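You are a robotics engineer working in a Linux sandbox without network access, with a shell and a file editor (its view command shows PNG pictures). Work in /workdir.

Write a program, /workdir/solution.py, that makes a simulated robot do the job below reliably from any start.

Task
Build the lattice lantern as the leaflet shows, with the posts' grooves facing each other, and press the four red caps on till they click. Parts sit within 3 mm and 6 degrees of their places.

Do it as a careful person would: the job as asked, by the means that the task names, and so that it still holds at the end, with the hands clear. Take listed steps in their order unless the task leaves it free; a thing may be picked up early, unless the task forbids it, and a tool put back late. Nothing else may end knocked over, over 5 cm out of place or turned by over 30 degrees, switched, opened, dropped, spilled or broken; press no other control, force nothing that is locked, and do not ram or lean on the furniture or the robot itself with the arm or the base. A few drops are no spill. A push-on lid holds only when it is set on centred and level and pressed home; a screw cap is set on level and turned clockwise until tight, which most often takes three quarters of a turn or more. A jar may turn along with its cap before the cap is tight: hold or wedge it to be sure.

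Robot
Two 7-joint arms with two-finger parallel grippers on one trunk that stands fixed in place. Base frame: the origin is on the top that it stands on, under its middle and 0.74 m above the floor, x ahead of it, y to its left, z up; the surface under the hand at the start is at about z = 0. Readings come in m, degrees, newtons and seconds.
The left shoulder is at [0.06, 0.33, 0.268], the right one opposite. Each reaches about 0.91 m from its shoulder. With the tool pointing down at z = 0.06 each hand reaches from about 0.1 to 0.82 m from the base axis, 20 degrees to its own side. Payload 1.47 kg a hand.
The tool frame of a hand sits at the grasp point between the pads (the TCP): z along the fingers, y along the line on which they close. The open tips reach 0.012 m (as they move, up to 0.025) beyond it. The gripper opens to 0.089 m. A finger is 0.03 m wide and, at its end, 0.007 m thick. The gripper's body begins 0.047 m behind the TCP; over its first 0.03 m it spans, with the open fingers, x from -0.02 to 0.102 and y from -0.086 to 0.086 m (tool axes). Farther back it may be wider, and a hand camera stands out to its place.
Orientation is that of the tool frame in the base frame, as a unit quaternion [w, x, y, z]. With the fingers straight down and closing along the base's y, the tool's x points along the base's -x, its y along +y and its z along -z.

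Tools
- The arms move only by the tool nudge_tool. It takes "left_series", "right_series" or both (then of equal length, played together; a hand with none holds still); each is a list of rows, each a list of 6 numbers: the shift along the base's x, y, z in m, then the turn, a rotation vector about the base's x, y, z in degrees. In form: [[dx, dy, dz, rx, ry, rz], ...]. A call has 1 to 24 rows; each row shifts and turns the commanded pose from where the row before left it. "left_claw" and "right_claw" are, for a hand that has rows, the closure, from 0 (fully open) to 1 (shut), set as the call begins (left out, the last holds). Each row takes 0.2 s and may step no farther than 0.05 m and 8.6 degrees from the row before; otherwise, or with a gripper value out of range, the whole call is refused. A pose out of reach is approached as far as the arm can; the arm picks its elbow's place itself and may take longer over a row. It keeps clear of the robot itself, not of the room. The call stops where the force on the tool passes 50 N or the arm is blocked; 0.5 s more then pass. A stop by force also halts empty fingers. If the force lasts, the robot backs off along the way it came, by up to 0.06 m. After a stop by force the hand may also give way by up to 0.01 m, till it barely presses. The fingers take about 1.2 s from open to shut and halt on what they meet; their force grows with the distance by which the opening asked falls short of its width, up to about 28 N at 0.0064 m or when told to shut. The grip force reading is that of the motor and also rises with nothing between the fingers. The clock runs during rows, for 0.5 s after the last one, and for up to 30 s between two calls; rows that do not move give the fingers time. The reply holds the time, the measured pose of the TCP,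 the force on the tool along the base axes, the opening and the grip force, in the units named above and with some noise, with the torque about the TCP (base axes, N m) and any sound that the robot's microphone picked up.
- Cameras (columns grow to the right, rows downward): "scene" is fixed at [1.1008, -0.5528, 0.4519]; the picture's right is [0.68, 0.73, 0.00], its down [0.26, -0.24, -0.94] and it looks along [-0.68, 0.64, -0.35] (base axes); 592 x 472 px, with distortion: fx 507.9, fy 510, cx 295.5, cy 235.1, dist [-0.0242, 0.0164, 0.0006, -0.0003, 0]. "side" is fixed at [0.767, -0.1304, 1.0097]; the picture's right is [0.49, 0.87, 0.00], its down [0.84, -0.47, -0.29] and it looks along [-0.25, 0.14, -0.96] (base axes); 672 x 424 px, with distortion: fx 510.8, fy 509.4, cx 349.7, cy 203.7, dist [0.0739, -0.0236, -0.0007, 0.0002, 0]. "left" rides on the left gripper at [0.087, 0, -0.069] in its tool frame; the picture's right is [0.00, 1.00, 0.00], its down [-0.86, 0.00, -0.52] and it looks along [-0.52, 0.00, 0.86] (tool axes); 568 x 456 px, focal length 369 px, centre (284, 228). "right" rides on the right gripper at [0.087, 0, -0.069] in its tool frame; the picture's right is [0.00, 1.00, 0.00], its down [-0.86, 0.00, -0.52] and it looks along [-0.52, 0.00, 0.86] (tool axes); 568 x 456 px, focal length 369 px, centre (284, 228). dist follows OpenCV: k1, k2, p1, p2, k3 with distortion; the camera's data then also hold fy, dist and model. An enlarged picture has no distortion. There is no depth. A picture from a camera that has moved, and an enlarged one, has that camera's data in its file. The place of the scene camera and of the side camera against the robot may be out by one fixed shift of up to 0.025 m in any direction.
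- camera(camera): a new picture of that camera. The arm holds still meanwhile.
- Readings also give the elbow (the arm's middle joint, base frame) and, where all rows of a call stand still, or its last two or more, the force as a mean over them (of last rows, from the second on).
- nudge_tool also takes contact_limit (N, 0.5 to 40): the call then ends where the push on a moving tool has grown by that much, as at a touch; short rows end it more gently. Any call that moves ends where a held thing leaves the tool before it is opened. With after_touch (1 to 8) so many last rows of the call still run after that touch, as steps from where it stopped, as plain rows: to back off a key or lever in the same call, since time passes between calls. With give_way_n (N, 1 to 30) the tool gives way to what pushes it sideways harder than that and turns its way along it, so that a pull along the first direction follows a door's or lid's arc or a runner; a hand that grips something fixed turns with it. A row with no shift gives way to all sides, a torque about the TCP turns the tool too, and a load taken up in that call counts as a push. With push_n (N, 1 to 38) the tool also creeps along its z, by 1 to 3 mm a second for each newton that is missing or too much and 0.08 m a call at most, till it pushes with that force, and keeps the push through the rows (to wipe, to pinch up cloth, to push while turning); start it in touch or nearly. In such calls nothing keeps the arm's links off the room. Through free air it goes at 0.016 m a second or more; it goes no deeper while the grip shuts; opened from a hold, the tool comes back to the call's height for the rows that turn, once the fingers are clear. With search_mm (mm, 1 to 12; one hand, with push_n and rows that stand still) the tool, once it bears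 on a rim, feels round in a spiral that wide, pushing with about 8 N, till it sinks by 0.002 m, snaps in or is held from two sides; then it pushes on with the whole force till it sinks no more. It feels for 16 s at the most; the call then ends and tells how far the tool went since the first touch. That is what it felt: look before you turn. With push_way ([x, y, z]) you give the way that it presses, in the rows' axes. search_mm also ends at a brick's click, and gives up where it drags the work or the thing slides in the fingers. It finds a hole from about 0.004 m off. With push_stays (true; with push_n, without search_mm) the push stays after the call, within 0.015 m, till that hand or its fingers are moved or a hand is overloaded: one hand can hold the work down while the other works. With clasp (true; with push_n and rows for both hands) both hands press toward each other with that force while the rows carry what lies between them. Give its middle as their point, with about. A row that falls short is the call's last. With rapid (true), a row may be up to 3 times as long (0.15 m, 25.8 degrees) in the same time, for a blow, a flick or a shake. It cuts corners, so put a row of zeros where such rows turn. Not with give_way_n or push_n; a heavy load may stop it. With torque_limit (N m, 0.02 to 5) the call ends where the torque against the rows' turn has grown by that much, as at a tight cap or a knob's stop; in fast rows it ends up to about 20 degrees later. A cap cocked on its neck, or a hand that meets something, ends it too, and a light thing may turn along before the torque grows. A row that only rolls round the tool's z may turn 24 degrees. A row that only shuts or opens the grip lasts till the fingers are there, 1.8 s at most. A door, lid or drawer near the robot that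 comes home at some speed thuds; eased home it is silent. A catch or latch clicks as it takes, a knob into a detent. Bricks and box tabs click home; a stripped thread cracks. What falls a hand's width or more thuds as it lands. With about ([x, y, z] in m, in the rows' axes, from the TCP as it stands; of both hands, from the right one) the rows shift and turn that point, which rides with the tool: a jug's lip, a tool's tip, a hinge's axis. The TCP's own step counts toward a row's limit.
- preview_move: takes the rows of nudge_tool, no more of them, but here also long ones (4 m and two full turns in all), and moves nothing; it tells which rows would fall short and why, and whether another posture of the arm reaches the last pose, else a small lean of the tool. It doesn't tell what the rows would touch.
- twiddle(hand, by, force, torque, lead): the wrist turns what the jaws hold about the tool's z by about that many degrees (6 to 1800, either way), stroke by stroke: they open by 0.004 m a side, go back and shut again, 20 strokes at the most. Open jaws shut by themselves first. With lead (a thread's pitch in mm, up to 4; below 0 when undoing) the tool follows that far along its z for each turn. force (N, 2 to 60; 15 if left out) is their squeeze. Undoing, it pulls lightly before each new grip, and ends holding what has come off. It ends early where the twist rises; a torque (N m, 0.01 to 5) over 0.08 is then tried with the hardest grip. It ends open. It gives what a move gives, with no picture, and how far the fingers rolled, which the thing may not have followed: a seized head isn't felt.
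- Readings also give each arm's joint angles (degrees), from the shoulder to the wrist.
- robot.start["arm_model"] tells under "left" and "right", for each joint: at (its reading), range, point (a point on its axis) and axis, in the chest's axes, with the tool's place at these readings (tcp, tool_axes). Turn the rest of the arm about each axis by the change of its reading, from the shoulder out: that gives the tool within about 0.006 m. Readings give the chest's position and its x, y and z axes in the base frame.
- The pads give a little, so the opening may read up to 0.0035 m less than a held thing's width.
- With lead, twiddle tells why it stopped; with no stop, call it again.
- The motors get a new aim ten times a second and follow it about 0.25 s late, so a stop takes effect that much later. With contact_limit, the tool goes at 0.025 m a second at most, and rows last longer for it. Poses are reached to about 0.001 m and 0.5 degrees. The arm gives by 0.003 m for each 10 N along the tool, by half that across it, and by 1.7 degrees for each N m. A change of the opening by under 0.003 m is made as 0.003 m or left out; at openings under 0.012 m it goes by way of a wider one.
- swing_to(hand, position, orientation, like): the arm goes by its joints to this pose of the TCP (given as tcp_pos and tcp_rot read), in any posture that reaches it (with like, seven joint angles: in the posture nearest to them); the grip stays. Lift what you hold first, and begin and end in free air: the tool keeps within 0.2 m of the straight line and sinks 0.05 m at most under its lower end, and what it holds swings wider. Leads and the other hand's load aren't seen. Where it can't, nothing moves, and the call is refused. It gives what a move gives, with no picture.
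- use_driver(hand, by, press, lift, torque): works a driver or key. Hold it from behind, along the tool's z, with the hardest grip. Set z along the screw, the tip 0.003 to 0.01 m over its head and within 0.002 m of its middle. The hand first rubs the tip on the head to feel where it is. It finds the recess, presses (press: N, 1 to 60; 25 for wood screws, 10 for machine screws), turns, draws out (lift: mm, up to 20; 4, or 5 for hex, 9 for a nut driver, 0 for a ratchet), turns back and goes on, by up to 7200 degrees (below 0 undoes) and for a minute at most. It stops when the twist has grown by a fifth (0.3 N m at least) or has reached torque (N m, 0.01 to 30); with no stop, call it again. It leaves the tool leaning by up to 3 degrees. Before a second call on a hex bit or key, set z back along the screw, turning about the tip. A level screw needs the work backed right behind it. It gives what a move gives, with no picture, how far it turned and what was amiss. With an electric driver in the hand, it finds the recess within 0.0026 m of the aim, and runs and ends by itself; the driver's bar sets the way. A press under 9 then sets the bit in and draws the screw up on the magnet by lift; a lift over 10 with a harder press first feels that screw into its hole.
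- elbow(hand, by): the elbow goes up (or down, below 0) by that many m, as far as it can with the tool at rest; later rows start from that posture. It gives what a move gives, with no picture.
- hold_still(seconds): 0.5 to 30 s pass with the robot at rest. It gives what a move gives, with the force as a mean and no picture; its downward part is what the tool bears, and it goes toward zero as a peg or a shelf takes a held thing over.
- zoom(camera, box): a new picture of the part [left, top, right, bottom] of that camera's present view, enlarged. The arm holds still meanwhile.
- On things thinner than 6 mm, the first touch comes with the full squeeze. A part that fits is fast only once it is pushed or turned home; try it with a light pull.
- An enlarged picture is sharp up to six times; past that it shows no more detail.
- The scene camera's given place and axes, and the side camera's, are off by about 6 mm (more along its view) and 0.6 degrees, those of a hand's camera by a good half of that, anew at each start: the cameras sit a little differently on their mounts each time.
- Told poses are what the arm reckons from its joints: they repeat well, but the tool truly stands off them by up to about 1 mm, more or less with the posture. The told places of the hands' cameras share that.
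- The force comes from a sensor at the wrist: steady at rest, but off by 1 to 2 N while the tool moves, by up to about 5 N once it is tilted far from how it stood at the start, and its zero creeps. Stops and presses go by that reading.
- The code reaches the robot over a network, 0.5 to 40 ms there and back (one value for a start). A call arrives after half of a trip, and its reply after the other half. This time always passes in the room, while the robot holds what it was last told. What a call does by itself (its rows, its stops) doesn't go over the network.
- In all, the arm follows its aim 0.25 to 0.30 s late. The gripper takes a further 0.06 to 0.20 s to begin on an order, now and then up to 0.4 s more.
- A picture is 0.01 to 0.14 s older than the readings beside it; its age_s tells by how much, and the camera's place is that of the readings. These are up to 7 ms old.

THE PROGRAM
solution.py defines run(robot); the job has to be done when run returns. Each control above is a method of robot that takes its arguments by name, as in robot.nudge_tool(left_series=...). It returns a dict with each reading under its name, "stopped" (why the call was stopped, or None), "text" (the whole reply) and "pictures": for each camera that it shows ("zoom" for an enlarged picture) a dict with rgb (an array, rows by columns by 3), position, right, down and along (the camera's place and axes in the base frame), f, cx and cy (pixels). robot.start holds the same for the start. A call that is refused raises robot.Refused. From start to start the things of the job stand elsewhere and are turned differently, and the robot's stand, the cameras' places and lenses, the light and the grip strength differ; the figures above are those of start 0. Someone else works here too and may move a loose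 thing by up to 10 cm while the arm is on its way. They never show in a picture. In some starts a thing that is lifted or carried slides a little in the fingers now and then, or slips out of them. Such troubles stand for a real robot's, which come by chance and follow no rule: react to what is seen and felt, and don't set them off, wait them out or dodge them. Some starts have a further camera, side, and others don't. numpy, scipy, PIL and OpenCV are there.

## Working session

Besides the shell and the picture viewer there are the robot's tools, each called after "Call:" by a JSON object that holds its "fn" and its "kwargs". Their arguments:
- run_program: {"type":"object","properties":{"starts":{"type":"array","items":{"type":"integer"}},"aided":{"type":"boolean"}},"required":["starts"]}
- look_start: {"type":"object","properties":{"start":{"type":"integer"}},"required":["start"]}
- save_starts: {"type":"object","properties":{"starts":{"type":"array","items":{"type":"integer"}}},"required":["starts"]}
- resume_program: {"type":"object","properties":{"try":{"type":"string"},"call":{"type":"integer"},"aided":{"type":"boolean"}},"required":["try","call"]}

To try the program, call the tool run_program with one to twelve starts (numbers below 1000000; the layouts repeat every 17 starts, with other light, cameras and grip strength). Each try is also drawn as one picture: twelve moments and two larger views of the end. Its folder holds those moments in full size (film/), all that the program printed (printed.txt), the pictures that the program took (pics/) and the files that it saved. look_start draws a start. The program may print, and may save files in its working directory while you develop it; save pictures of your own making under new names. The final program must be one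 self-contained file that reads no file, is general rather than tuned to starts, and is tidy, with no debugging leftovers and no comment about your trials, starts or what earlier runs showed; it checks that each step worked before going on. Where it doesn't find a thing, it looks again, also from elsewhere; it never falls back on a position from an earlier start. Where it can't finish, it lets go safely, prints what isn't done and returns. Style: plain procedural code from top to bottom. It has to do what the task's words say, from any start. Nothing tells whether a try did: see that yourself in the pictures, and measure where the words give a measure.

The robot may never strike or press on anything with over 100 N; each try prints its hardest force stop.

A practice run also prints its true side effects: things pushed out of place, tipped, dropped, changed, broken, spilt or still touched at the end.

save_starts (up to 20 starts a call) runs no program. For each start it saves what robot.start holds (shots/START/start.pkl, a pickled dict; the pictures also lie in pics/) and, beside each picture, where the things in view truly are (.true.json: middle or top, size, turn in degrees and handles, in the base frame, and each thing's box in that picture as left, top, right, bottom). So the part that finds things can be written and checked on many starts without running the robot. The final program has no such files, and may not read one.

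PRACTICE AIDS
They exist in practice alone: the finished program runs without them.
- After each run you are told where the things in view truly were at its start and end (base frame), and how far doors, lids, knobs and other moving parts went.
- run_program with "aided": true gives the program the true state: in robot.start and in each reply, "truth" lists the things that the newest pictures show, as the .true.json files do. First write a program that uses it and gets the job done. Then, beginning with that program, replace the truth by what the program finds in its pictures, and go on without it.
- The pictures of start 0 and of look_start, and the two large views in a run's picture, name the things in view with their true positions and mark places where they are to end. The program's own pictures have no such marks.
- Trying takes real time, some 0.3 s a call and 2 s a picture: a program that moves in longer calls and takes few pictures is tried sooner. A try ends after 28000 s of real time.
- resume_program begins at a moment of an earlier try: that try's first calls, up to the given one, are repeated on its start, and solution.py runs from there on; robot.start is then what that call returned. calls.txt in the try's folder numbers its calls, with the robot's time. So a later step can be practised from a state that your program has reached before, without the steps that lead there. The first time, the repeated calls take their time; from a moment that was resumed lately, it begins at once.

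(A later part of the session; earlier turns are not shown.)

```bash
cd /workdir && ls -la . src && wc -l src/*.py && cat src/00_head.py src/10_kin.py src/20_shapes.py
```

```text
.:
total 140
drwxr-xr-x  9 agent agent  4096 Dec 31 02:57 .
drwxr-xr-x 22 root  root   4096 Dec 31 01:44 ..
drwxr-xr-x  2 agent agent  4096 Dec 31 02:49 __pycache__
-rwxr-xr-x  1 agent agent   120 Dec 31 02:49 build.sh
-rw-r--r--  1 agent agent  2370 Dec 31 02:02 dev2.py
-rw-r--r--  1 agent agent  2153 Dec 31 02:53 dev3.py
-rw-r--r--  1 agent agent  2337 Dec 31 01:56 devlib.py
-rw-r--r--  1 agent agent  1748 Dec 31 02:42 logv.py
-rw-r--r--  1 agent agent   403 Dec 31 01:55 mont.py
-rw-r--r--  1 agent agent  2789 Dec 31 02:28 mounts007.pkl
-rw-r--r--  1 agent agent  4612 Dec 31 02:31 off.py
drwxr-xr-x  2 agent agent  4096 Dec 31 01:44 pics
-rw-r--r--  1 agent agent  2325 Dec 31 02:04 rect.py
drwxr-xr-x 27 agent agent  4096 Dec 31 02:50 runs
drwxr-xr-x 19 agent agent  4096 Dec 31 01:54 shots
-rw-r--r--  1 agent agent  2221 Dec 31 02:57 simplan.py
-rw-r--r--  1 agent agent 54089 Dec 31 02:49 solution.py
drwxr-xr-x  2 agent agent  4096 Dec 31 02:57 src
drwxr-xr-x  3 agent agent  4096 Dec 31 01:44 start0
drwxr-xr-x  2 agent agent  4096 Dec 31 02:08 v

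src:
total 96
drwxr-xr-x 2 agent agent 4096 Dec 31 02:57 .
drwxr-xr-x 9 agent agent 4096 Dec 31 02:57 ..
-rw-r--r-- 1 agent agent 4887 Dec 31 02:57 00_head.py
-rw-r--r-- 1 agent agent 5674 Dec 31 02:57 10_kin.py
-rw-r--r-- 1 agent agent 8754 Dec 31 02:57 20_shapes.py
-rw-r--r-- 1 agent agent 9253 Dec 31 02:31 30_fit.py
-rw-r--r-- 1 agent agent 8308 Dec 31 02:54 35_detect.py
-rw-r--r-- 1 agent agent 6352 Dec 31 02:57 40_room.py
-rw-r--r-- 1 agent agent 3099 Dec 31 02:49 50_move.py
-rw-r--r-- 1 agent agent 8816 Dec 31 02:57 55_look.py
-rw-r--r-- 1 agent agent 9386 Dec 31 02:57 60_plan.py
   77 src/00_head.py
  133 src/10_kin.py
  154 src/20_shapes.py
  161 src/30_fit.py
  158 src/35_detect.py
  129 src/40_room.py
   77 src/50_move.py
  164 src/55_look.py
  183 src/60_plan.py
 1236 total
"""Builds the lattice lantern of the leaflet with two arms and their hand cameras.

Each part is found by its colour, measured by fitting its edges to two close pictures, gripped, measured again in
the hand, felt into its seat and checked there. Poses are 4 x 4 matrices in the base frame; lengths are in metres
and angles in degrees unless said otherwise.
"""
from itertools import product

import cv2
import numpy as np
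from numpy.linalg import inv, norm
from scipy.optimize import least_squares, linear_sum_assignment
from scipy.spatial import ConvexHull, KDTree
from scipy.spatial.transform import Rotation

HANDS = ("left", "right")
ELBOW_STRAIGHT = 26       # joint 4 reads about this with the arm stretched out
FULL_OPENING = 0.0888
REST = np.array([-33, -33, 30, 110, 16, 99, -10])      # of the left arm; the right one is its mirror image
BACK = 0.09               # the hand looks at a part from this far behind its grip
HOVER = 0.04              # a held part waits this far above its seat's mouth
RELEASE = 0.006           # the fingers open by at least this much to let go
DETOUR = 20               # what laying a part down on the way costs in a plan
MAT_TOP = 0.012
MAT_HALF = np.array([0.165, 0.4])
WALLS = (0.70, 0.65)      # from the mat's middle to the window sills behind it and to its left

COUNTS = dict(frame=1, base=1, post=4, panel=4, leaflet=1, roof=1, cup=1, rail=4, candle=1, cap=4)

# The leaflet's steps. For each: the first seat in the base's frame (the others are quarter turns of it), how deep the
# seat is, how far the part may drop into it, the turn that leaves the part as it was, and what it is fitted to.
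STEPS = dict(cup=dict(at=(0, 0, 0.026), depth=0.008, drop=0.004, same=30, host="base"),
             candle=dict(at=(0, 0, 0.038), depth=0.012, drop=0.008, same=30, host="cup"),
             post=dict(at=(-0.054, -0.054, 0.026), depth=0.018, drop=0, same=360, host="base"),
             panel=dict(at=(0, -0.054, 0.026), depth=0.117, drop=0.02, same=180, host="post"),
             rail=dict(at=(0, -0.054, 0.123), depth=0.02, drop=0.012, same=180, host="post"),
             frame=dict(at=(0, 0, 0.143), depth=0.023, drop=0, same=90, host="post"),
             cap=dict(at=(-0.054, -0.054, 0.153), depth=0.013, drop=0.006, same=15, host="post"),
             roof=dict(at=(0, 0, 0.145), depth=0.008, drop=0, same=90, host="frame"))

# Where parts are gripped, in mm: the axis that the fingers close along (r: any radius), the width there, the point
# between the pads, how far the tips reach past that point, and how far to a side the pads may sit. Best first.
GRIPS = dict(cup=[("r", 50.8, (0, 0, 18), (12, 7), (0,))],
             candle=[("r", 38, (0, 0, 25), (10, 6), (0,))],
             post=[(axis, 20, (0, 0, 100), (14, 8), (0,)) for axis in "xy"],
             panel=[("y", 6, (0, 0, 86), (11,), (0,))],
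             rail=[("y", 12.8, (x, 0, 12), (9, 6), (0,)) for x in (0, 24, -24)]
             + [("z", 20, (x, 0, 10), (4.6, 2.5), (0,)) for x in (0, 24, -24)],
             frame=[("y", 42, (0, 55, 5), (3.3,), (0,))],
             cap=[("r", 20.4, (0, 0, 8), (8, 5), (0, 10, -10))],
             roof=[("r", 20.8, (0, 0, 36), (9,), (0,))])

TOLD_MOUNT = np.array([[0, -0.8559, -0.5171, 0.087], [1, 0, 0, 0], [0, -0.5171, 0.8559, -0.069], [0, 0, 0, 1]])

# Balls that cover the left arm: its link, and the place from the shoulder with all joints at zero.
BALL = 0.05
ARM_BALLS = np.array([[0, 0, -0.056, 0], [1, 0, -0.055, 0.06], [1, 0, -0.04, 0.13], [1, 0, 0, 0.12], [1, 0, 0, 0.19],
                      [2, 0.02, 0, 0.25], [2, 0.053, 0.05, 0.293], [2, 0.053, -0.05, 0.293], [3, 0.02, 0.04, 0.35],
                      [3, 0.02, -0.04, 0.35], [3, -0.015, 0, 0.41], [3, -0.025, 0, 0.48], [4, -0.025, 0, 0.56],
                      [4, -0.025, 0.05, 0.635], [4, -0.025, -0.05, 0.635], [5, -0.06, 0, 0.65], [5, -0.1, 0, 0.66]])

# Colours as log(red / green), log(blue / green) and log brightness, less the mat's: in light, in shade, tolerance.
COLOURS = dict(mat=((0.0, 0.0, 0.3), (0.02, 0.0, -0.8), 0.06),
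               white=((0.17, 0.01, 1.0), (0.135, -0.04, -0.2), 0.045),
               maple=((0.18, -0.05, 1.0), (0.225, -0.165, -0.1), 0.058),
               oak=((0.285, -0.23, 0.6), (0.33, -0.33, -0.6), 0.06),
               walnut=((0.28, -0.04, -0.1), (0.44, -0.19, -1.3), 0.08),
               cherry=((0.51, -0.25, 0.3), (0.59, -0.36, -0.9), 0.09),
               red=((0.7, -0.02, 0.1), (1.15, -0.14, -1.2), 0.17))

ARMS = {}                 # hand -> kinematic model, camera mount and what it holds
SHAPES = {}               # kind of part -> geometry
PARTS = []                # what has been found: kind, pose and, once it is built in, its seat
ROOM = {}                 # the mat, the racks and the height maps that motions are checked against
NOW = {}                  # the robot and its newest readings


# ---------------------------------------------------------------- poses (4 x 4 matrices, metres, degrees)

def unit(v):
    v = np.asarray(v, float)
    return v / np.maximum(np.linalg.norm(v, axis=-1, keepdims=True), 1e-12)


def shift(x=0.0, y=0.0, z=0.0):
    pose = np.eye(4)
    pose[:3, 3] = x, y, z
    return pose


def turn(axis, degrees):
    pose = np.eye(4)
    axis = np.eye(3)["xyz".index(axis)] if isinstance(axis, str) else unit(axis)
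    pose[:3, :3] = Rotation.from_rotvec(axis * np.radians(degrees)).as_matrix()
    return pose


def twist(step):
    """The pose that shifts by step[:3] and turns by the rotation vector step[3:] (radians)."""
    pose = shift(*step[:3])
    pose[:3, :3] = Rotation.from_rotvec(step[3:]).as_matrix()
    return pose


def untwist(pose):
    return np.r_[pose[:3, 3], Rotation.from_matrix(pose[:3, :3]).as_rotvec()]


def carry(pose, points):
    return np.asarray(points, float) @ pose[:3, :3].T + pose[:3, 3]


def gap(a, b):
    """Distance and angle between two poses."""
    step = untwist(inv(a) @ b)
    return norm(step[:3]), np.degrees(norm(step[3:]))


def heading(pose):
    return np.degrees(np.arctan2(pose[1, 0], pose[0, 0]))


def pointing(yaw, pitch=0.0):
    """Fingers down and the camera looking towards yaw; a pitch above 0 lifts the camera over the fingers."""
    return turn("z", yaw) @ turn("y", 180 + pitch)


# ---------------------------------------------------------------- the arms' kinematics

def chain(arm, joints):
    """For each row of joint angles: the motions of the seven links, then the tool's pose."""
    angles = np.radians(np.atleast_2d(joints))
    links = np.empty((len(angles), 8, 4, 4))
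    pose = np.eye(4)
    for j, cross in enumerate(arm["cross"]):
        a = angles[:, j, None, None]
        pose = pose @ (np.eye(4) + np.sin(a) * cross + (1 - np.cos(a)) * (cross @ cross))
        links[:, j] = pose
    links[:, 7] = pose @ arm["tool"]
    return links


def screws(axis, point):
    cross = np.zeros((7, 4, 4))
    cross[:, :3, :3] = np.cross(np.eye(3), axis[:, None])
    cross[:, :3, 3] = np.cross(point, axis)
    return cross


def read_arm(start, hand):
    """The arm's model in the base frame, restated for all joints at zero and counted about +y and +z."""
    told = start["arm_model"][hand]
    chest = shift(*start["chest position"])
    chest[:3, :3] = np.transpose(start["chest axes"])
    tcp = shift(*told["tcp"])
    tcp[:3, :3] = Rotation.from_matrix(np.transpose(told["tool_axes"])).as_matrix()
    point, axis = carry(chest, told["point"]), unit(told["axis"]) @ chest[:3, :3].T
    links = chain(dict(cross=screws(axis, point), tool=chest @ tcp), -np.array(told["at"]))[0]
    point = np.array([carry(links[j], point[j]) for j in range(7)])
    axis = np.einsum("jab,jb->ja", links[:7, :3, :3], axis)
    sign = np.sign(axis.sum(axis=1))
    axis *= sign[:, None]
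    side = 1 if hand == "left" else -1
    return dict(sign=sign, range=np.sort(told["range"] * sign[:, None]), tool=links[7], point=point, axis=axis,
                cross=screws(axis, point), side=side, rest=REST * side ** np.arange(1, 8),
                balls=ARM_BALLS[:, 1:] * [1, side, 1] + point[0])


def first_guess(hand, poses, roll, wrist_side):
    """Rough elbow-up joint angles for each tool pose, with the upper arm rolled and the wrist bent to one side."""
    arm = ARMS[hand]
    wrist = poses[:, :3, 3] - 0.25 * poses[:, :3, 2] - arm["point"][0]
    joints = np.tile([0.0, 10, roll, 100, 0, 0, 0], (len(poses), 1))
    joints[:, 0] = np.degrees(np.arctan2(wrist[:, 1], wrist[:, 0])) - 0.8 * roll
    rest = np.swapaxes(chain(arm, joints)[:, 3, :3, :3], 1, 2) @ poses[:, :3, :3] @ arm["tool"][:3, :3].T
    joints[:, 4] = np.degrees(np.arctan2(wrist_side * rest[:, 1, 2], wrist_side * rest[:, 0, 2]))
    joints[:, 5] = np.degrees(np.arccos(np.clip(rest[:, 2, 2], -1, 1))) * wrist_side
    joints[:, 6] = np.degrees(np.arctan2(wrist_side * rest[:, 2, 1], -wrist_side * rest[:, 2, 0]))
    return joints


def solve_arm(hand, poses, guess):
    """Joint angles near a guess for each tool pose, and the degrees left to the nearest limit (below 0: no reach)."""
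    arm = ARMS[hand]
    poses = np.reshape(poses, (-1, 4, 4))
    joints = np.array(np.broadcast_to(guess, (len(poses), 7)), float)
    free = [0, 1, 3, 4, 5, 6]
    unsolved = np.arange(len(poses))
    for _ in range(16):
        links = chain(arm, joints[unsolved])
        reached, goal = links[:, 7], poses[unsolved]
        error = np.c_[goal[:, :3, 3] - reached[:, :3, 3],
                      0.3 * Rotation.from_matrix(goal[:, :3, :3] @ np.swapaxes(reached[:, :3, :3], 1, 2)).as_rotvec()]
        far = norm(error, axis=1) > 1e-4
        unsolved, links, error = unsolved[far], links[far], error[far]
        if not len(unsolved):
            break
        axes = np.einsum("njab,jb->nja", links[:, :7, :3, :3], arm["axis"])
        points = np.einsum("njab,jb->nja", links[:, :7, :3, :3], arm["point"]) + links[:, :7, :3, 3]
        slopes = np.concatenate([np.cross(axes, links[:, 7:, :3, 3] - points), 0.3 * axes], axis=2)[:, free]
        step = np.linalg.solve(slopes @ np.swapaxes(slopes, 1, 2) + 1e-4 * np.eye(6), slopes @ error[..., None])[..., 0]
        step *= np.minimum(1, 0.35 / np.abs(step).max(axis=1, keepdims=True))
        joints[np.ix_(unsolved, free)] += np.degrees(step)
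    spare = np.minimum(joints - arm["range"][:, 0], arm["range"][:, 1] - joints).min(axis=1) - 8
    spare = np.min([spare, joints[:, 1] + 60, joints[:, 3] - ELBOW_STRAIGHT, 160 - joints[:, 3],
                    np.abs(joints[:, 5]) - 12], axis=0)
    spare[unsolved] = -1
    return joints, spare


# ---------------------------------------------------------------- shapes of the parts (given in mm)

def square(hx, hy=None, x=0, y=0):
    return np.array([[1, 1], [-1, 1], [-1, -1], [1, -1]]) * [hx, hy or hx] + [x, y]


def disc(r, x=0, y=0):
    a = np.arange(32) * np.pi / 16
    return np.c_[x + r * np.cos(a), y + r * np.sin(a)]


def loft(*levels):
    """Rings of corners (height, outline), from the bottom up."""
    return np.array([np.c_[ring, np.full(len(ring), z)] for z, ring in levels], float) / 1000


def prism(ring, bottom, top):
    return loft((bottom, ring), (top, ring))


def lathe(*profile):
    return loft(*[(z, disc(r)) for z, r in profile])


def edges(rings, skip=()):
    """Rows of (start, end, the two faces' normals); a clockwise outline is a hole. Skips the rings named."""
    ahead = np.roll(rings, -1, axis=1)
    sides = unit(np.cross(ahead[:-1] - rings[:-1], rings[1:] - rings[:-1]))
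    up = np.broadcast_to([0.0, 0, 1], rings[:1].shape)
    faces = np.concatenate([-up, sides, up])
    level = np.stack([rings, ahead, faces[:-1], faces[1:]], axis=2)
    upright = np.stack([rings[:-1], rings[1:], np.roll(sides, 1, axis=1), sides], axis=2)
    return np.concatenate([np.delete(level, list(skip), axis=0), upright]).reshape(-1, 4, 3)


def rim(ring, bottom, top, level=1):
    """The edge of a hole's mouth: at its top (level 1) or bottom (0)."""
    return edges(prism(ring[::-1], bottom, top), skip=[1 - level])[:len(ring)]


def hull(corners):
    """The planes (normal, offset) that bound a convex body."""
    return np.unique(ConvexHull(corners.reshape(-1, 3)).equations.round(6) + 0.0, axis=0)


def skin(rings, spacing):
    """Points all over a convex loft."""
    corners = rings.reshape(-1, 3)
    points = []
    for a, b, c in corners[ConvexHull(corners).simplices]:
        n = int(max(norm(b - a), norm(c - a), norm(c - b)) / spacing * 2) + 1
        i, j = np.triu_indices(n + 1)
        points.append(a + np.outer(i / n, b - a) + np.outer(1 - j / n, c - a))
    points = np.concatenate([corners] + points)
    return points[np.unique(np.round(points / spacing), axis=0, return_index=True)[1]]


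def border(half, bottom, top):
    """Points round an upright rectangle that faces x."""
    corners = np.array([[0, half, bottom], [0, half, top], [0, -half, top], [0, -half, bottom]]) / 1000
    return np.linspace(corners, np.roll(corners, 1, axis=0), 12, endpoint=False).reshape(-1, 3)


def shape(bodies, lines=None, rounding=0.0, colour=None):
    """A part: convex bodies that hide and block things, and points along the edges that a camera sees."""
    lines = np.concatenate([edges(b) for b in bodies] if lines is None else lines)
    length = norm(lines[:, 1] - lines[:, 0], axis=1)
    count = np.ceil(length / max(0.001, length.max() / 100)).astype(int)
    line = np.repeat(np.arange(len(lines)), count)
    part_way = np.concatenate([(np.arange(n) + 0.5) / n for n in count])
    corners = np.concatenate([b.reshape(-1, 3) for b in bodies])
    middle = (corners.min(axis=0) + corners.max(axis=0)) / 2
    return dict(point=lines[line, 0] + part_way[:, None] * (lines[line, 1] - lines[line, 0]),
                way=((lines[:, 1] - lines[:, 0]) / count[:, None])[line], faces=lines[line, 2:],
                sharp=np.einsum("ij,ij->i", lines[line, 2], lines[line, 3]) < 0.8,
                rounding=rounding / 1000, colour=colour, bodies=bodies, corners=corners, middle=middle,
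                radius=norm(corners - middle, axis=1).max(),
                hulls=[hull(b[:, ::2] if b.shape[1] > 16 else b) for b in bodies],
                skin=np.concatenate([skin(b, max(0.004, length.max() / 30)) for b in bodies]))


def make_shapes():
    corners = square(54)
    base, peg = prism(square(76), 0, 26), lathe((26, 5), (32.8, 5), (34, 3.9))
    bars = [prism(square(*b), 0, 10) for b in ((76, 21, 0, 55), (76, 21, 0, -55), (21, 34, 55, 0), (21, 34, -55, 0))]
    section = np.array([[10, 10], [3.7, 10], [3.7, 5], [-3.7, 5], [-3.7, 10], [-10, 10],
                        [-10, -10], [10, -10], [10, -3.7], [5, -3.7], [5, 3.7], [10, 3.7]])
    tenon = loft((-18, square(3.7)), (-15.5, square(5)), (0, square(5)))
    pin = lathe((117, 4), (137, 4), (140, 2.4))
    plan = np.array([[48.5, 3], [43.7, 3], [43.7, 6.4], [-43.7, 6.4], [-43.7, 3], [-48.5, 3]])
    bowl, foot = lathe((3, 19.8), (11.5, 25.4), (24, 25.4)), lathe((0, 19.8), (3, 19.8))
    wax, flame = lathe((0, 17.8), (1.5, 19), (31, 19), (32, 18)), lathe((32, 3.3), (37, 4.5), (49, 0.8))
    collar = lathe((0, 9.3), (1.8, 10.2), (13, 10.2), (15, 8.3))
    dome = lathe((15, 8.3), (18, 8.9), (21, 7.8), (25, 5.3), (27, 2.5), (27.5, 0.8))
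    plug = loft((0, square(31.3)), (2.5, square(33.3)), (8, square(33.3)))
    hip = loft((8, square(39)), (12, square(39)), (23.2, square(11)))
    neck, knob = lathe((23.2, 7), (28, 7)), lathe((28, 7), (30, 10.4), (41.5, 10.4), (45, 6))
    board, lean = prism(square(1.5, 210, -1.5), 2, 315), turn("y", -28.7)
    SHAPES.update(
        base=shape([base, peg], [edges(base)] + [rim(square(5.2, 5.2, *c), 0, 26) for c in corners], 0.4, "oak"),
        frame=shape(bars, [edges(prism(square(76), 0, 10)), rim(square(34), 0, 10), rim(square(34), 0, 10, 0)]
                    + [rim(disc(4.75, *c), 0, 10) for c in corners], 0.4, "oak"),
        post=shape([prism(square(10), 0, 117), tenon, pin],
                   [edges(prism(section, 0, 117)), edges(tenon, [1, 2]), edges(pin, [0, 1])], 0.4, "walnut"),
        panel=shape([prism(square(48.5, 3), 0, 97)], None, 0.5, "cherry"),
        rail=shape([prism(square(43.7, 6.4), 0, 20), prism(square(48.5, 3), 0, 20)],
                   [edges(prism(np.r_[plan, -plan], 0, 20))], 0.7, "maple"),
        cup=shape([bowl, foot], [edges(bowl, [0]), edges(foot, [1]), rim(disc(19.8), 0, 24)], 0.4, "red"),
        candle=shape([wax, flame], [edges(wax), edges(flame, [0, 1])], 0.0, "white"),
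        cap=shape([collar, dome], [edges(collar, [1, 2]), edges(dome, range(6)), rim(disc(4.5), 0, 9, 0)], 0.0, "red"),
        roof=shape([hip, plug, neck, knob], [edges(hip), edges(plug, [1, 2]), edges(knob, [0, 1, 2, 3])], 0.0, "walnut"),
        leaflet=shape([carry(lean, board)], [carry(lean, edges(board))], 0.0, "white"))
    SHAPES["leaflet"].update(inner=carry(lean, border(202, 10, 307)), beside=carry(lean, border(222, -12, 327)))
    SHAPES["panel"].update(inner=carry(turn("z", 90), border(45.5, 3, 94)))
    up, side, lying = np.eye(4), turn("x", 90), turn("y", 90)
    rests = dict(base=[(up, 90, 0)], frame=[(up, 90, 0)], post=[(up, 1, 0), (lying, 360, 0.2)],
                 panel=[(turn("z", 90), 1, 0), (side, 90, 0.3)], rail=[(up, 180, 0), (side, 180, 0.05)],
                 cup=[(up, 1, 0), (side @ side, 1, 0.1), (lying, 360, 0.1)], candle=[(up, 1, 0), (lying, 360, 0.1)],
                 cap=[(lying, 360, 0), (up, 1, 0.1)], roof=[(up, 90, 0), (turn("y", 135), 360, 0.2)],
                 leaflet=[(up, 360, 0)])
    for kind, form in SHAPES.items():
        tilt = 1 if kind in ("base", "leaflet") else 3 if kind in ("frame", "post", "panel") else 9
        form.update(rests=rests[kind], doubt=(3, 3, 4, tilt, tilt, 4) if kind != "leaflet" else (10, 10, 2, 1, 1, 3))
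    SHAPES["post rack"] = shape([prism(square(27, 16), 0, 23), prism(square(30, 39), 0, 4)])
    SHAPES["panel rack"] = shape([prism(square(15, 41), 0, 24), prism(square(24, 52), 0, 4)])


def finger_tip(width):
    """How far the finger tips reach beyond the TCP at this opening."""
    return np.sqrt(0.0547 ** 2 - (width / 2 - 0.01) ** 2) - 0.0297


def hand_boxes(width):
    """The gripper at this opening as boxes (low corner, high corner) in the tool frame; the pads come first."""
    y, z = width / 2, finger_tip(width)
    sides = [([-0.016, y, z - 0.040], [0.016, y + 0.007, z]),
             ([-0.010, y, z - 0.040], [0.010, y + 0.0135, z - 0.009]),
             ([-0.014, y + 0.001, -0.050], [0.014, y + 0.022, z - 0.038]),
             ([-0.010, y + 0.001, -0.055], [0.010, y + 0.037, z - 0.050]),
             ([-0.008, 0.040, -0.090], [0.008, 0.054 + 0.74 * y, z - 0.060])]
    boxes = [box for low, high in sides
             for box in ((low, high), ([low[0], -high[1], low[2]], [high[0], -low[1], high[2]]))]
    return np.array(boxes + [([-0.029, -0.053, -0.085], [0.029, 0.053, -0.045]),
                             ([-0.039, -0.052, -0.190], [0.039, 0.052, -0.085]),
                             ([-0.058, -0.017, -0.120], [-0.030, 0.017, -0.075]),
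                             ([0.071, -0.015, -0.098], [0.112, 0.015, -0.060]),
                             ([0.030, -0.006, -0.128], [0.090, 0.006, -0.085])])


def box_corners(boxes):
    pick = np.array(list(np.ndindex(2, 2, 2)))
    return boxes[:, pick, np.arange(3)]
```

```bash
cd /workdir && cat src/30_fit.py src/35_detect.py
```

```text
# ---------------------------------------------------------------- fitting a part's edges to pictures

def project(view, points):
    """Pixels (column, row) and depths of points."""
    local = (points - view["pose"][:3, 3]) @ view["pose"][:3, :3]
    depth = np.maximum(local[..., 2], 1e-3)
    return local[..., :2] / depth[..., None] * view["f"] + view["centre"], depth


def sample(image, pixels, outside=0):
    pixels = np.clip(pixels, -1e4, 1e4).astype(np.float32)
    flat = pixels.reshape(-1, 2)
    rows = np.pad(flat, ((0, -len(flat) % 1024), (0, 0))).reshape(-1, 1024, 2)
    values = cv2.remap(image, rows, None, cv2.INTER_LINEAR, borderValue=(outside,) * 4)
    return values.reshape((-1,) + image.shape[2:])[:len(flat)].reshape(pixels.shape[:-1] + image.shape[2:])


def hidden(eye, points, form, pose, margin):
    """Which points the body hides from the eye, when it is grown by margin."""
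    eye, points = carry(inv(pose), eye), carry(inv(pose), points)
    ray = eye - points
    along = np.clip(np.einsum("ij,ij->i", form["middle"] - points, ray) / (ray ** 2).sum(axis=1), 0, 1)
    near = np.flatnonzero(norm(points + along[:, None] * ray - form["middle"], axis=1) < form["radius"] + 0.002)
    result = np.zeros(len(points), bool)
    for planes in form["hulls"] if len(near) else []:
        slope = ray[near] @ planes[:, :3].T
        at = (margin - points[near] @ planes[:, :3].T - planes[:, 3]) / np.where(np.abs(slope) < 1e-9, 1e-9, slope)
        enter = np.where(slope <= -1e-9, at, 0).max(axis=1)
        result[near] |= np.maximum(enter, 0) < np.where(slope > -1e-9, at, 1).min(axis=1)
    return result


def visible_edges(view, items, others, most=400):
    """Evenly spread edge points that this view sees: places, outward normals in the picture, and which are outlines."""
    eye = view["pose"][:3, 3]
    found = []
    for number, (kind, pose) in enumerate(items):
        form = SHAPES[kind]
        sight = unit(carry(inv(pose), eye) - form["point"])
        front = np.einsum("ijk,ik->ij", form["faces"], sight) > 0
        outline = front[:, 0] != front[:, 1]
        use = outline | (form["sharp"] & front[:, 0])
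        way, sight, outline, faces = form["way"][use], sight[use], outline[use], form["faces"][use]
        across = unit(np.cross(way, sight))
        out = faces.sum(axis=1)
        across *= np.where(np.einsum("ij,ij->i", across, out) < 0, -1, 1)[:, None]
        inset = out / (1 + np.maximum(np.einsum("ij,ij->i", faces[:, 0], faces[:, 1]), 0))[:, None]
        points = form["point"][use] + form["rounding"] * (np.where(outline[:, None], across, unit(out)) - inset)
        turned = pose[:3, :3].T
        found.append(np.c_[carry(pose, points), way @ turned, across @ turned, outline, np.full(len(way), number),
                           carry(pose, form["point"][use])])
    found = np.concatenate(found)
    pixels, depth = project(view, found[:, :3])
    keep = (depth > 0.03) & (sample(view["clear"], pixels) > 0.99)
    found, pixels = found[keep], pixels[keep]
    way = project(view, found[:, :3] + found[:, 3:6])[0] - pixels
    run = np.cumsum(norm(way, axis=1))
    keep = np.diff(run // max(3.0, run[-1] / most), prepend=-1) > 0 if len(run) else []
    found, pixels, way = found[keep], pixels[keep], way[keep]
    keep = np.ones(len(found), bool)
    for kind, pose in items:
        keep &= ~hidden(eye, found[:, 11:], SHAPES[kind], pose, -0.00015)
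    for kind, pose in others:
        keep &= ~hidden(eye, found[:, 11:] + 0.002 * unit(eye - found[:, 11:]), SHAPES[kind], pose, 0.0007)
    found, pixels, way = found[keep], pixels[keep], unit(way[keep])
    normal = way[:, ::-1] * [1, -1]
    outward = project(view, found[:, :3] + 1e-4 * found[:, 6:9])[0] - pixels
    normal *= np.where(np.einsum("ij,ij->i", normal, outward) < 0, -1, 1)[:, None]
    return found[:, :3], pixels, normal, found[:, 9] > 0, found[:, 10].astype(int)


def edge_evidence(view, items, others, pivot, reach):
    """For each visible edge point: how it moves with the pose, and the colour steps found across it."""
    points, pixels, normal, outline, item = visible_edges(view, items, others)
    if not len(points):
        return None
    depth = project(view, points)[1]
    pull = np.c_[normal * view["f"], -np.einsum("ij,ij->i", normal, pixels - view["centre"])] / depth[:, None]
    pull = pull @ view["pose"][:3, :3].T @ pivot[:3, :3]
    slopes = np.c_[pull, np.cross(carry(inv(pivot), points), pull)]
    line = pixels[:, None] + np.arange(-reach - 2, reach + 3)[:, None] * normal[:, None]
    beside = normal[:, None, ::-1] * [1, -1]
    colours = sum(sample(view["image"], line + k * beside) for k in (-2, -1, 0, 1, 2)) / 5
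    step = norm(colours[:, 2:] - colours[:, :-2], axis=2)
    before, here, after = step[:, :-2], step[:, 1:-1], step[:, 2:]
    contrast = here / (colours[:, 2:-2].mean(axis=2) + 40)
    peak = (here > before) & (here >= after) & (contrast > 0.035) & (sample(view["clear"], line[:, 2:-2]) > 0.99)
    strength = peak * contrast / (contrast + 0.1)
    for number, (kind, _) in enumerate(items):
        mine = outline & (item == number)
        if mine.any():
            match = sample(likeness(view, SHAPES[kind]["colour"]), line[mine])
            strength[mine] *= 0.6 + 0.4 * (match[:, :-4] - match[:, 4:])
    strength[~outline] *= 0.7
    offset = np.arange(-reach, reach + 1) + 0.5 * (after - before) / np.maximum(2 * here - before - after, 1e-6) * peak
    return slopes, strength, offset, outline, depth / view["f"]


def gather_evidence(views, items, others, pivot, reach):
    found = [edge_evidence(view, items, others + view["held"], pivot, reach) for view in views]
    found = [f for f in found if f is not None]
    return [np.concatenate(column) for column in zip(*found)] if found else None


def search_step(slopes, strength, spread, offset, rng):
    """The step of the pose, within its spread, that lays most edge points on colour steps."""
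    reach = strength.shape[1] // 2
    places = np.arange(-reach, reach + 1)
    rows = np.arange(len(slopes)) * len(places) + reach
    best, scale = np.zeros((1, 6)), 1.0
    for _ in range(7):
        width = np.maximum(norm(slopes * spread, axis=1) * scale * 0.9, 1.5)
        ramp = places * 0.5 / width[:, None]
        smooth = np.maximum(np.maximum.accumulate(strength + ramp, axis=1) - ramp,
                            np.maximum.accumulate((strength - ramp)[:, ::-1], axis=1)[:, ::-1] + ramp)
        tries = np.r_[best, best[rng.integers(len(best), size=500)] + rng.normal(size=(500, 6)) * spread * scale]
        moved = np.rint(np.clip(tries @ slopes.T, -reach, reach)).astype(int)
        score = smooth.ravel()[moved + rows].mean(axis=1) - 0.004 * (((tries + offset) / spread) ** 2).sum(axis=1)
        best, scale = tries[np.argsort(-score)[:6]], scale * 0.6
    return best[0]


def fit(views, items, others, spread, pivot=None):
    """Moves the items (kind, pose) as one rigid thing, about a pivot, until their edges lie on the pictures' edges.

    spread is how far off they may be: three shifts in mm and three turns in degrees, in the pivot's axes.
    Returns the motion, the share of the outline that the pictures bear out, and the motion's information matrix.
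    """
    if pivot is None:
        pivot = shift(*np.mean([carry(pose, SHAPES[kind]["middle"]) for kind, pose in items], axis=0))
    spread = np.r_[np.array(spread[:3]) / 1000, np.radians(spread[3:])]
    rng = np.random.default_rng(0)
    state = np.eye(4)
    size = max(SHAPES[kind]["radius"] for kind, _ in items)
    scale = max(view["f"] / norm(view["pose"][:3, 3] - pivot[:3, 3]) for view in views)
    wide = int(np.clip(2.5 * scale * (spread[:3].max() + size * spread[3:].max()), 8, 90))
    for stage in range(5):
        motion = pivot @ state @ inv(pivot)
        evidence = gather_evidence(views, [(kind, motion @ pose) for kind, pose in items], others, pivot,
                                   (wide, max(wide // 2, 8), 5, 4, 4)[stage])
        if evidence is None or len(evidence[0]) < 12:
            return np.eye(4), 0.0, np.diag(spread ** -2.0)
        slopes, strength, offset, outline, pixel = evidence
        if stage < 2:
            some = slice(None, None, len(slopes) // 400 + 1)
            step = search_step(slopes[some], strength[some], spread * (1, 0.3)[stage], untwist(state) * (1, 0.3)[stage], rng)
        else:
            step, rows = np.zeros(6), np.arange(len(slopes))
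            for _ in range(4):
                slack = np.maximum(0.00025 / pixel, 1.0) * (1.6, 1.1, 0.8)[stage - 2]
                miss = offset - (slopes @ step)[:, None]
                weight = strength / (1 + (miss / slack[:, None]) ** 2) ** 2
                nearest = weight.argmax(axis=1)
                weight, miss = weight[rows, nearest], miss[rows, nearest]
                information = (slopes.T * weight) @ slopes + np.diag(spread ** -2.0)
                step += np.linalg.solve(information, slopes.T @ (weight * miss) - (untwist(state) + step) / spread ** 2)
        state = twist(step) @ state
    agreed = (weight > 0.04) & (np.abs(miss) < np.maximum(0.0005 / pixel, 1.2))
    return pivot @ state @ inv(pivot), (agreed & outline).sum() / (outline.sum() + 5), information


# ---------------------------------------------------------------- finding parts by colour

def tones(image):
    return np.log(cv2.GaussianBlur(image, (0, 0), 0.9) + 4) @ np.float32([[1, 0, 1 / 3], [-1, -1, 1 / 3], [0, 1, 1 / 3]])


def greenish(tone):
    return (tone[..., 0] < -0.1) & (np.abs(tone[..., 1]) < 0.12) & (tone[..., 2] > 3.6)


def likeness(view, colour):
    """For each pixel, from 0 to 1, how much it looks like this colour."""
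    if colour not in view:
        light, shade, tolerance = COLOURS[colour]
        scale = np.float32([1, 1, 0.07]) / tolerance
        off = (tones(view["image"]) - ARMS[view["hand"]]["mat tone"] - np.float32(light)) * scale
        way = np.float32(np.subtract(shade, light)) * scale
        off -= np.clip(off @ way / (way @ way), 0, 1)[..., None] * way
        view[colour] = 1 / (1 + np.einsum("ijk,ijk->ij", off, off) ** 3)
    return view[colour]


def ground(points):
    """The height of the mat or the table under points."""
    local = (points[..., :2] - ROOM["mat"][:2, 3]) @ ROOM["mat"][:2, :2]
    return MAT_TOP * (np.abs(local) < MAT_HALF).all(axis=-1)


def grid(centre, half, cell):
    """Points on the table, in rows along x, that cover a rectangle about a pose."""
    x, y = np.meshgrid(np.arange(-half[0], half[0], cell), np.arange(-half[1], half[1], cell), indexing="ij")
    return carry(centre, np.stack([x, y, 0 * x], axis=2)) * [1, 1, 0]


def find_mat(views, near, doubt, yaws):
    """The mat's pose (its y along the long side), looked for within doubt of a pose and at these turns from it."""
    cell = doubt / 30
    size = tuple(np.rint(2 * MAT_HALF[::-1] / cell).astype(int))
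    greens = [np.float32(greenish(tones(view["image"]))) * view["clear"] for view in views]
    best = (0, None)
    for yaw in yaws:
        points = grid(near @ turn("z", yaw), MAT_HALF + doubt, cell) + [0, 0, MAT_TOP]
        seen = np.max([sample(green, project(view, points)[0]) for view, green in zip(views, greens)], axis=0)
        score = cv2.blur(seen, size, borderType=cv2.BORDER_CONSTANT)
        score -= 0.5 * cv2.blur(seen, (size[0] + 4, size[1] + 4), borderType=cv2.BORDER_CONSTANT)
        if score.max() > best[0]:
            middle = points[score > score.max() - 1e-4].mean(axis=0)
            best = (score.max(), shift(*middle[:2]) @ turn("z", heading(near) + yaw))
    return best[1] if best[0] > 0.08 else None


def outside(kind, points):
    """About how far points (in the part's frame) lie outside the part; below 0 inside it."""
    return np.min([(points @ planes[:, :3].T + planes[:, 3]).max(axis=-1) for planes in SHAPES[kind]["hulls"]], axis=0)


def resting(kind, tilt):
    """The part turned by tilt and set down with its middle over the origin."""
    middle, low = carry(tilt, SHAPES[kind]["middle"]), carry(tilt, SHAPES[kind]["corners"])[:, 2].min()
    return shift(-middle[0], -middle[1], -low) @ tilt


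def probes(kind, up):
    """Points just inside a part, and points just beside it when its direction up is upright."""
    form, rng = SHAPES[kind], np.random.default_rng(0)
    points = rng.choice(form["skin"], 3000) + rng.normal(size=(3000, 3)) * max(0.004, form["radius"] / 30)
    shaded = hidden(10 * up, points, form, np.eye(4), 0.003) | hidden(-10 * up, points, form, np.eye(4), 0.003)
    return form.get("inner", points[outside(kind, points) < -0.0012][:48]), form.get("beside", points[~shaded][:48])


def occupancy(views, colour, points, free):
    """From 0 to 1, how far the views that see these points agree that the colour is there."""
    total, count, least = np.zeros((3,) + points.shape[:-1], np.float32)
    for view, clear in zip(views, free):
        pixels = project(view, points)[0]
        match, clear = sample(likeness(view, colour), pixels), sample(clear, pixels)
        total, count, least = total + match * clear, count + clear, np.maximum(least, (1 - match) * clear)
    return np.where(count > 0.5, (total / np.maximum(count, 0.5) + 1 - least) / 2, 0.25).astype(np.float32)


def silhouette(view, items):
    mask = np.zeros(view["clear"].shape, np.uint8)
    for kind, pose in items:
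        for body in SHAPES[kind]["bodies"]:
            pixels, depth = project(view, carry(pose, body.reshape(-1, 3)))
            if depth.min() > 0.01:
                cv2.fillConvexPoly(mask, cv2.convexHull(np.rint(pixels).astype(np.int32)), 1)
    return mask


def openings(views, kind, others):
    """For each view, the pixels left free by the fingers, by tall parts and by other parts of this one's colour."""
    others = [(k, pose) for k, pose in others if k != "leaflet" and
              (SHAPES[k]["colour"] == SHAPES[kind]["colour"] or carry(pose, SHAPES[k]["middle"])[2] > 0.055)]
    return [view["clear"] * (1 - cv2.dilate(silhouette(view, others + view["held"]), np.ones((3, 3), np.uint8)))
            for view in views]


def colour_score(views, kind, pose, free):
    """How much of the part's colour the views show within its outline, less half of that just around it."""
    sums = np.zeros((2, 2))
    for view, clear in zip(views, free):
        inner = silhouette(view, [(kind, pose)])
        around = cv2.dilate(inner, np.ones((11, 11), np.uint8)) - cv2.dilate(inner, np.ones((5, 5), np.uint8))
        for row, mask in zip(sums, (inner, around)):
            row += cv2.mean(likeness(view, SHAPES[kind]["colour"]) * clear, mask)[0] * mask.sum(), np.vdot(mask, clear)
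    return np.dot(sums[:, 0] / (sums[:, 1] + 20), [1, -0.5])


def candidates(views, kind, free, centre, half, most):
    """Rough poses of a part at rest within a rectangle: the best for each way that it can lie, and how odd that is."""
    cell = max(0.002, SHAPES[kind]["radius"] / 35)
    points = grid(centre, np.add(half, SHAPES[kind]["radius"]), cell)
    points[..., 2] = ground(points)
    rows, columns = points.shape[:2]
    pad = int(SHAPES[kind]["radius"] / cell) + 10
    layers, found = {}, []
    for tilt, yaws, oddness in SHAPES[kind]["rests"]:
        rest = resting(kind, tilt)
        inner, beside = probes(kind, rest[2, :3])
        weights = np.r_[np.full(len(inner), 1 / len(inner)), np.full(len(beside), -0.7 / len(beside))]
        yaws = np.arange(0, yaws, np.clip(0.25 / SHAPES[kind]["radius"], 4, 15))
        scores = np.zeros((len(yaws), rows, columns), np.float32)
        for score, yaw in zip(scores, yaws):
            for weight, (x, y, z) in zip(weights, carry(turn("z", yaw) @ rest, np.r_[inner, beside])):
                level, i, j = round(z / 0.008), round(x / cell) + pad, round(y / cell) + pad
                if level not in layers:
                    raised = points + [0, 0, level * 0.008]
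                    layers[level] = np.pad(occupancy(views, SHAPES[kind]["colour"], raised, free), pad)
                score += np.float32(weight) * layers[level][i:i + rows, j:j + columns]
        best = scores.max(axis=0)
        peaks = np.argwhere((best > 0.3) & (best >= cv2.dilate(best, np.ones((11, 11), np.uint8))))
        for i, j in sorted(peaks, key=lambda peak: -best[tuple(peak)])[:most]:
            yaw = heading(centre) + yaws[scores[:, i, j].argmax()]
            found.append((shift(*points[i, j]) @ turn("z", yaw) @ rest, oddness))
    return found


def overlap(a, b):
    """The share of item a that lies inside item b."""
    return np.mean(outside(b[0], carry(inv(b[1]) @ a[1], SHAPES[a[0]]["skin"][::5])) < 0.0025)


def find(views, kind, count, others, centre, half):
    """The poses of up to count parts of this kind that the views show within a rectangle, besides the others."""
    free = openings(views, kind, others)
    fitted = []
    for pose, oddness in candidates(views, kind, free, centre, half, 2 * count + 2):
        motion, support, _ = fit(views, [(kind, pose)], others, SHAPES[kind]["doubt"])
        fitted.append((support + colour_score(views, kind, motion @ pose, free) - oddness, motion @ pose, oddness))
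    poses, others = [], [item for item in others if item[0] != kind + " rack"]
    for score, pose, oddness in sorted(fitted, key=lambda entry: -entry[0]):
        if score > 0.8 and all(overlap((kind, pose), item) < 0.2 for item in others + [(kind, p) for p in poses]):
            poses.append(pose)
            dbg('   found', kind, round(score, 2), oddness)  #DBG
    return poses[:count]
```

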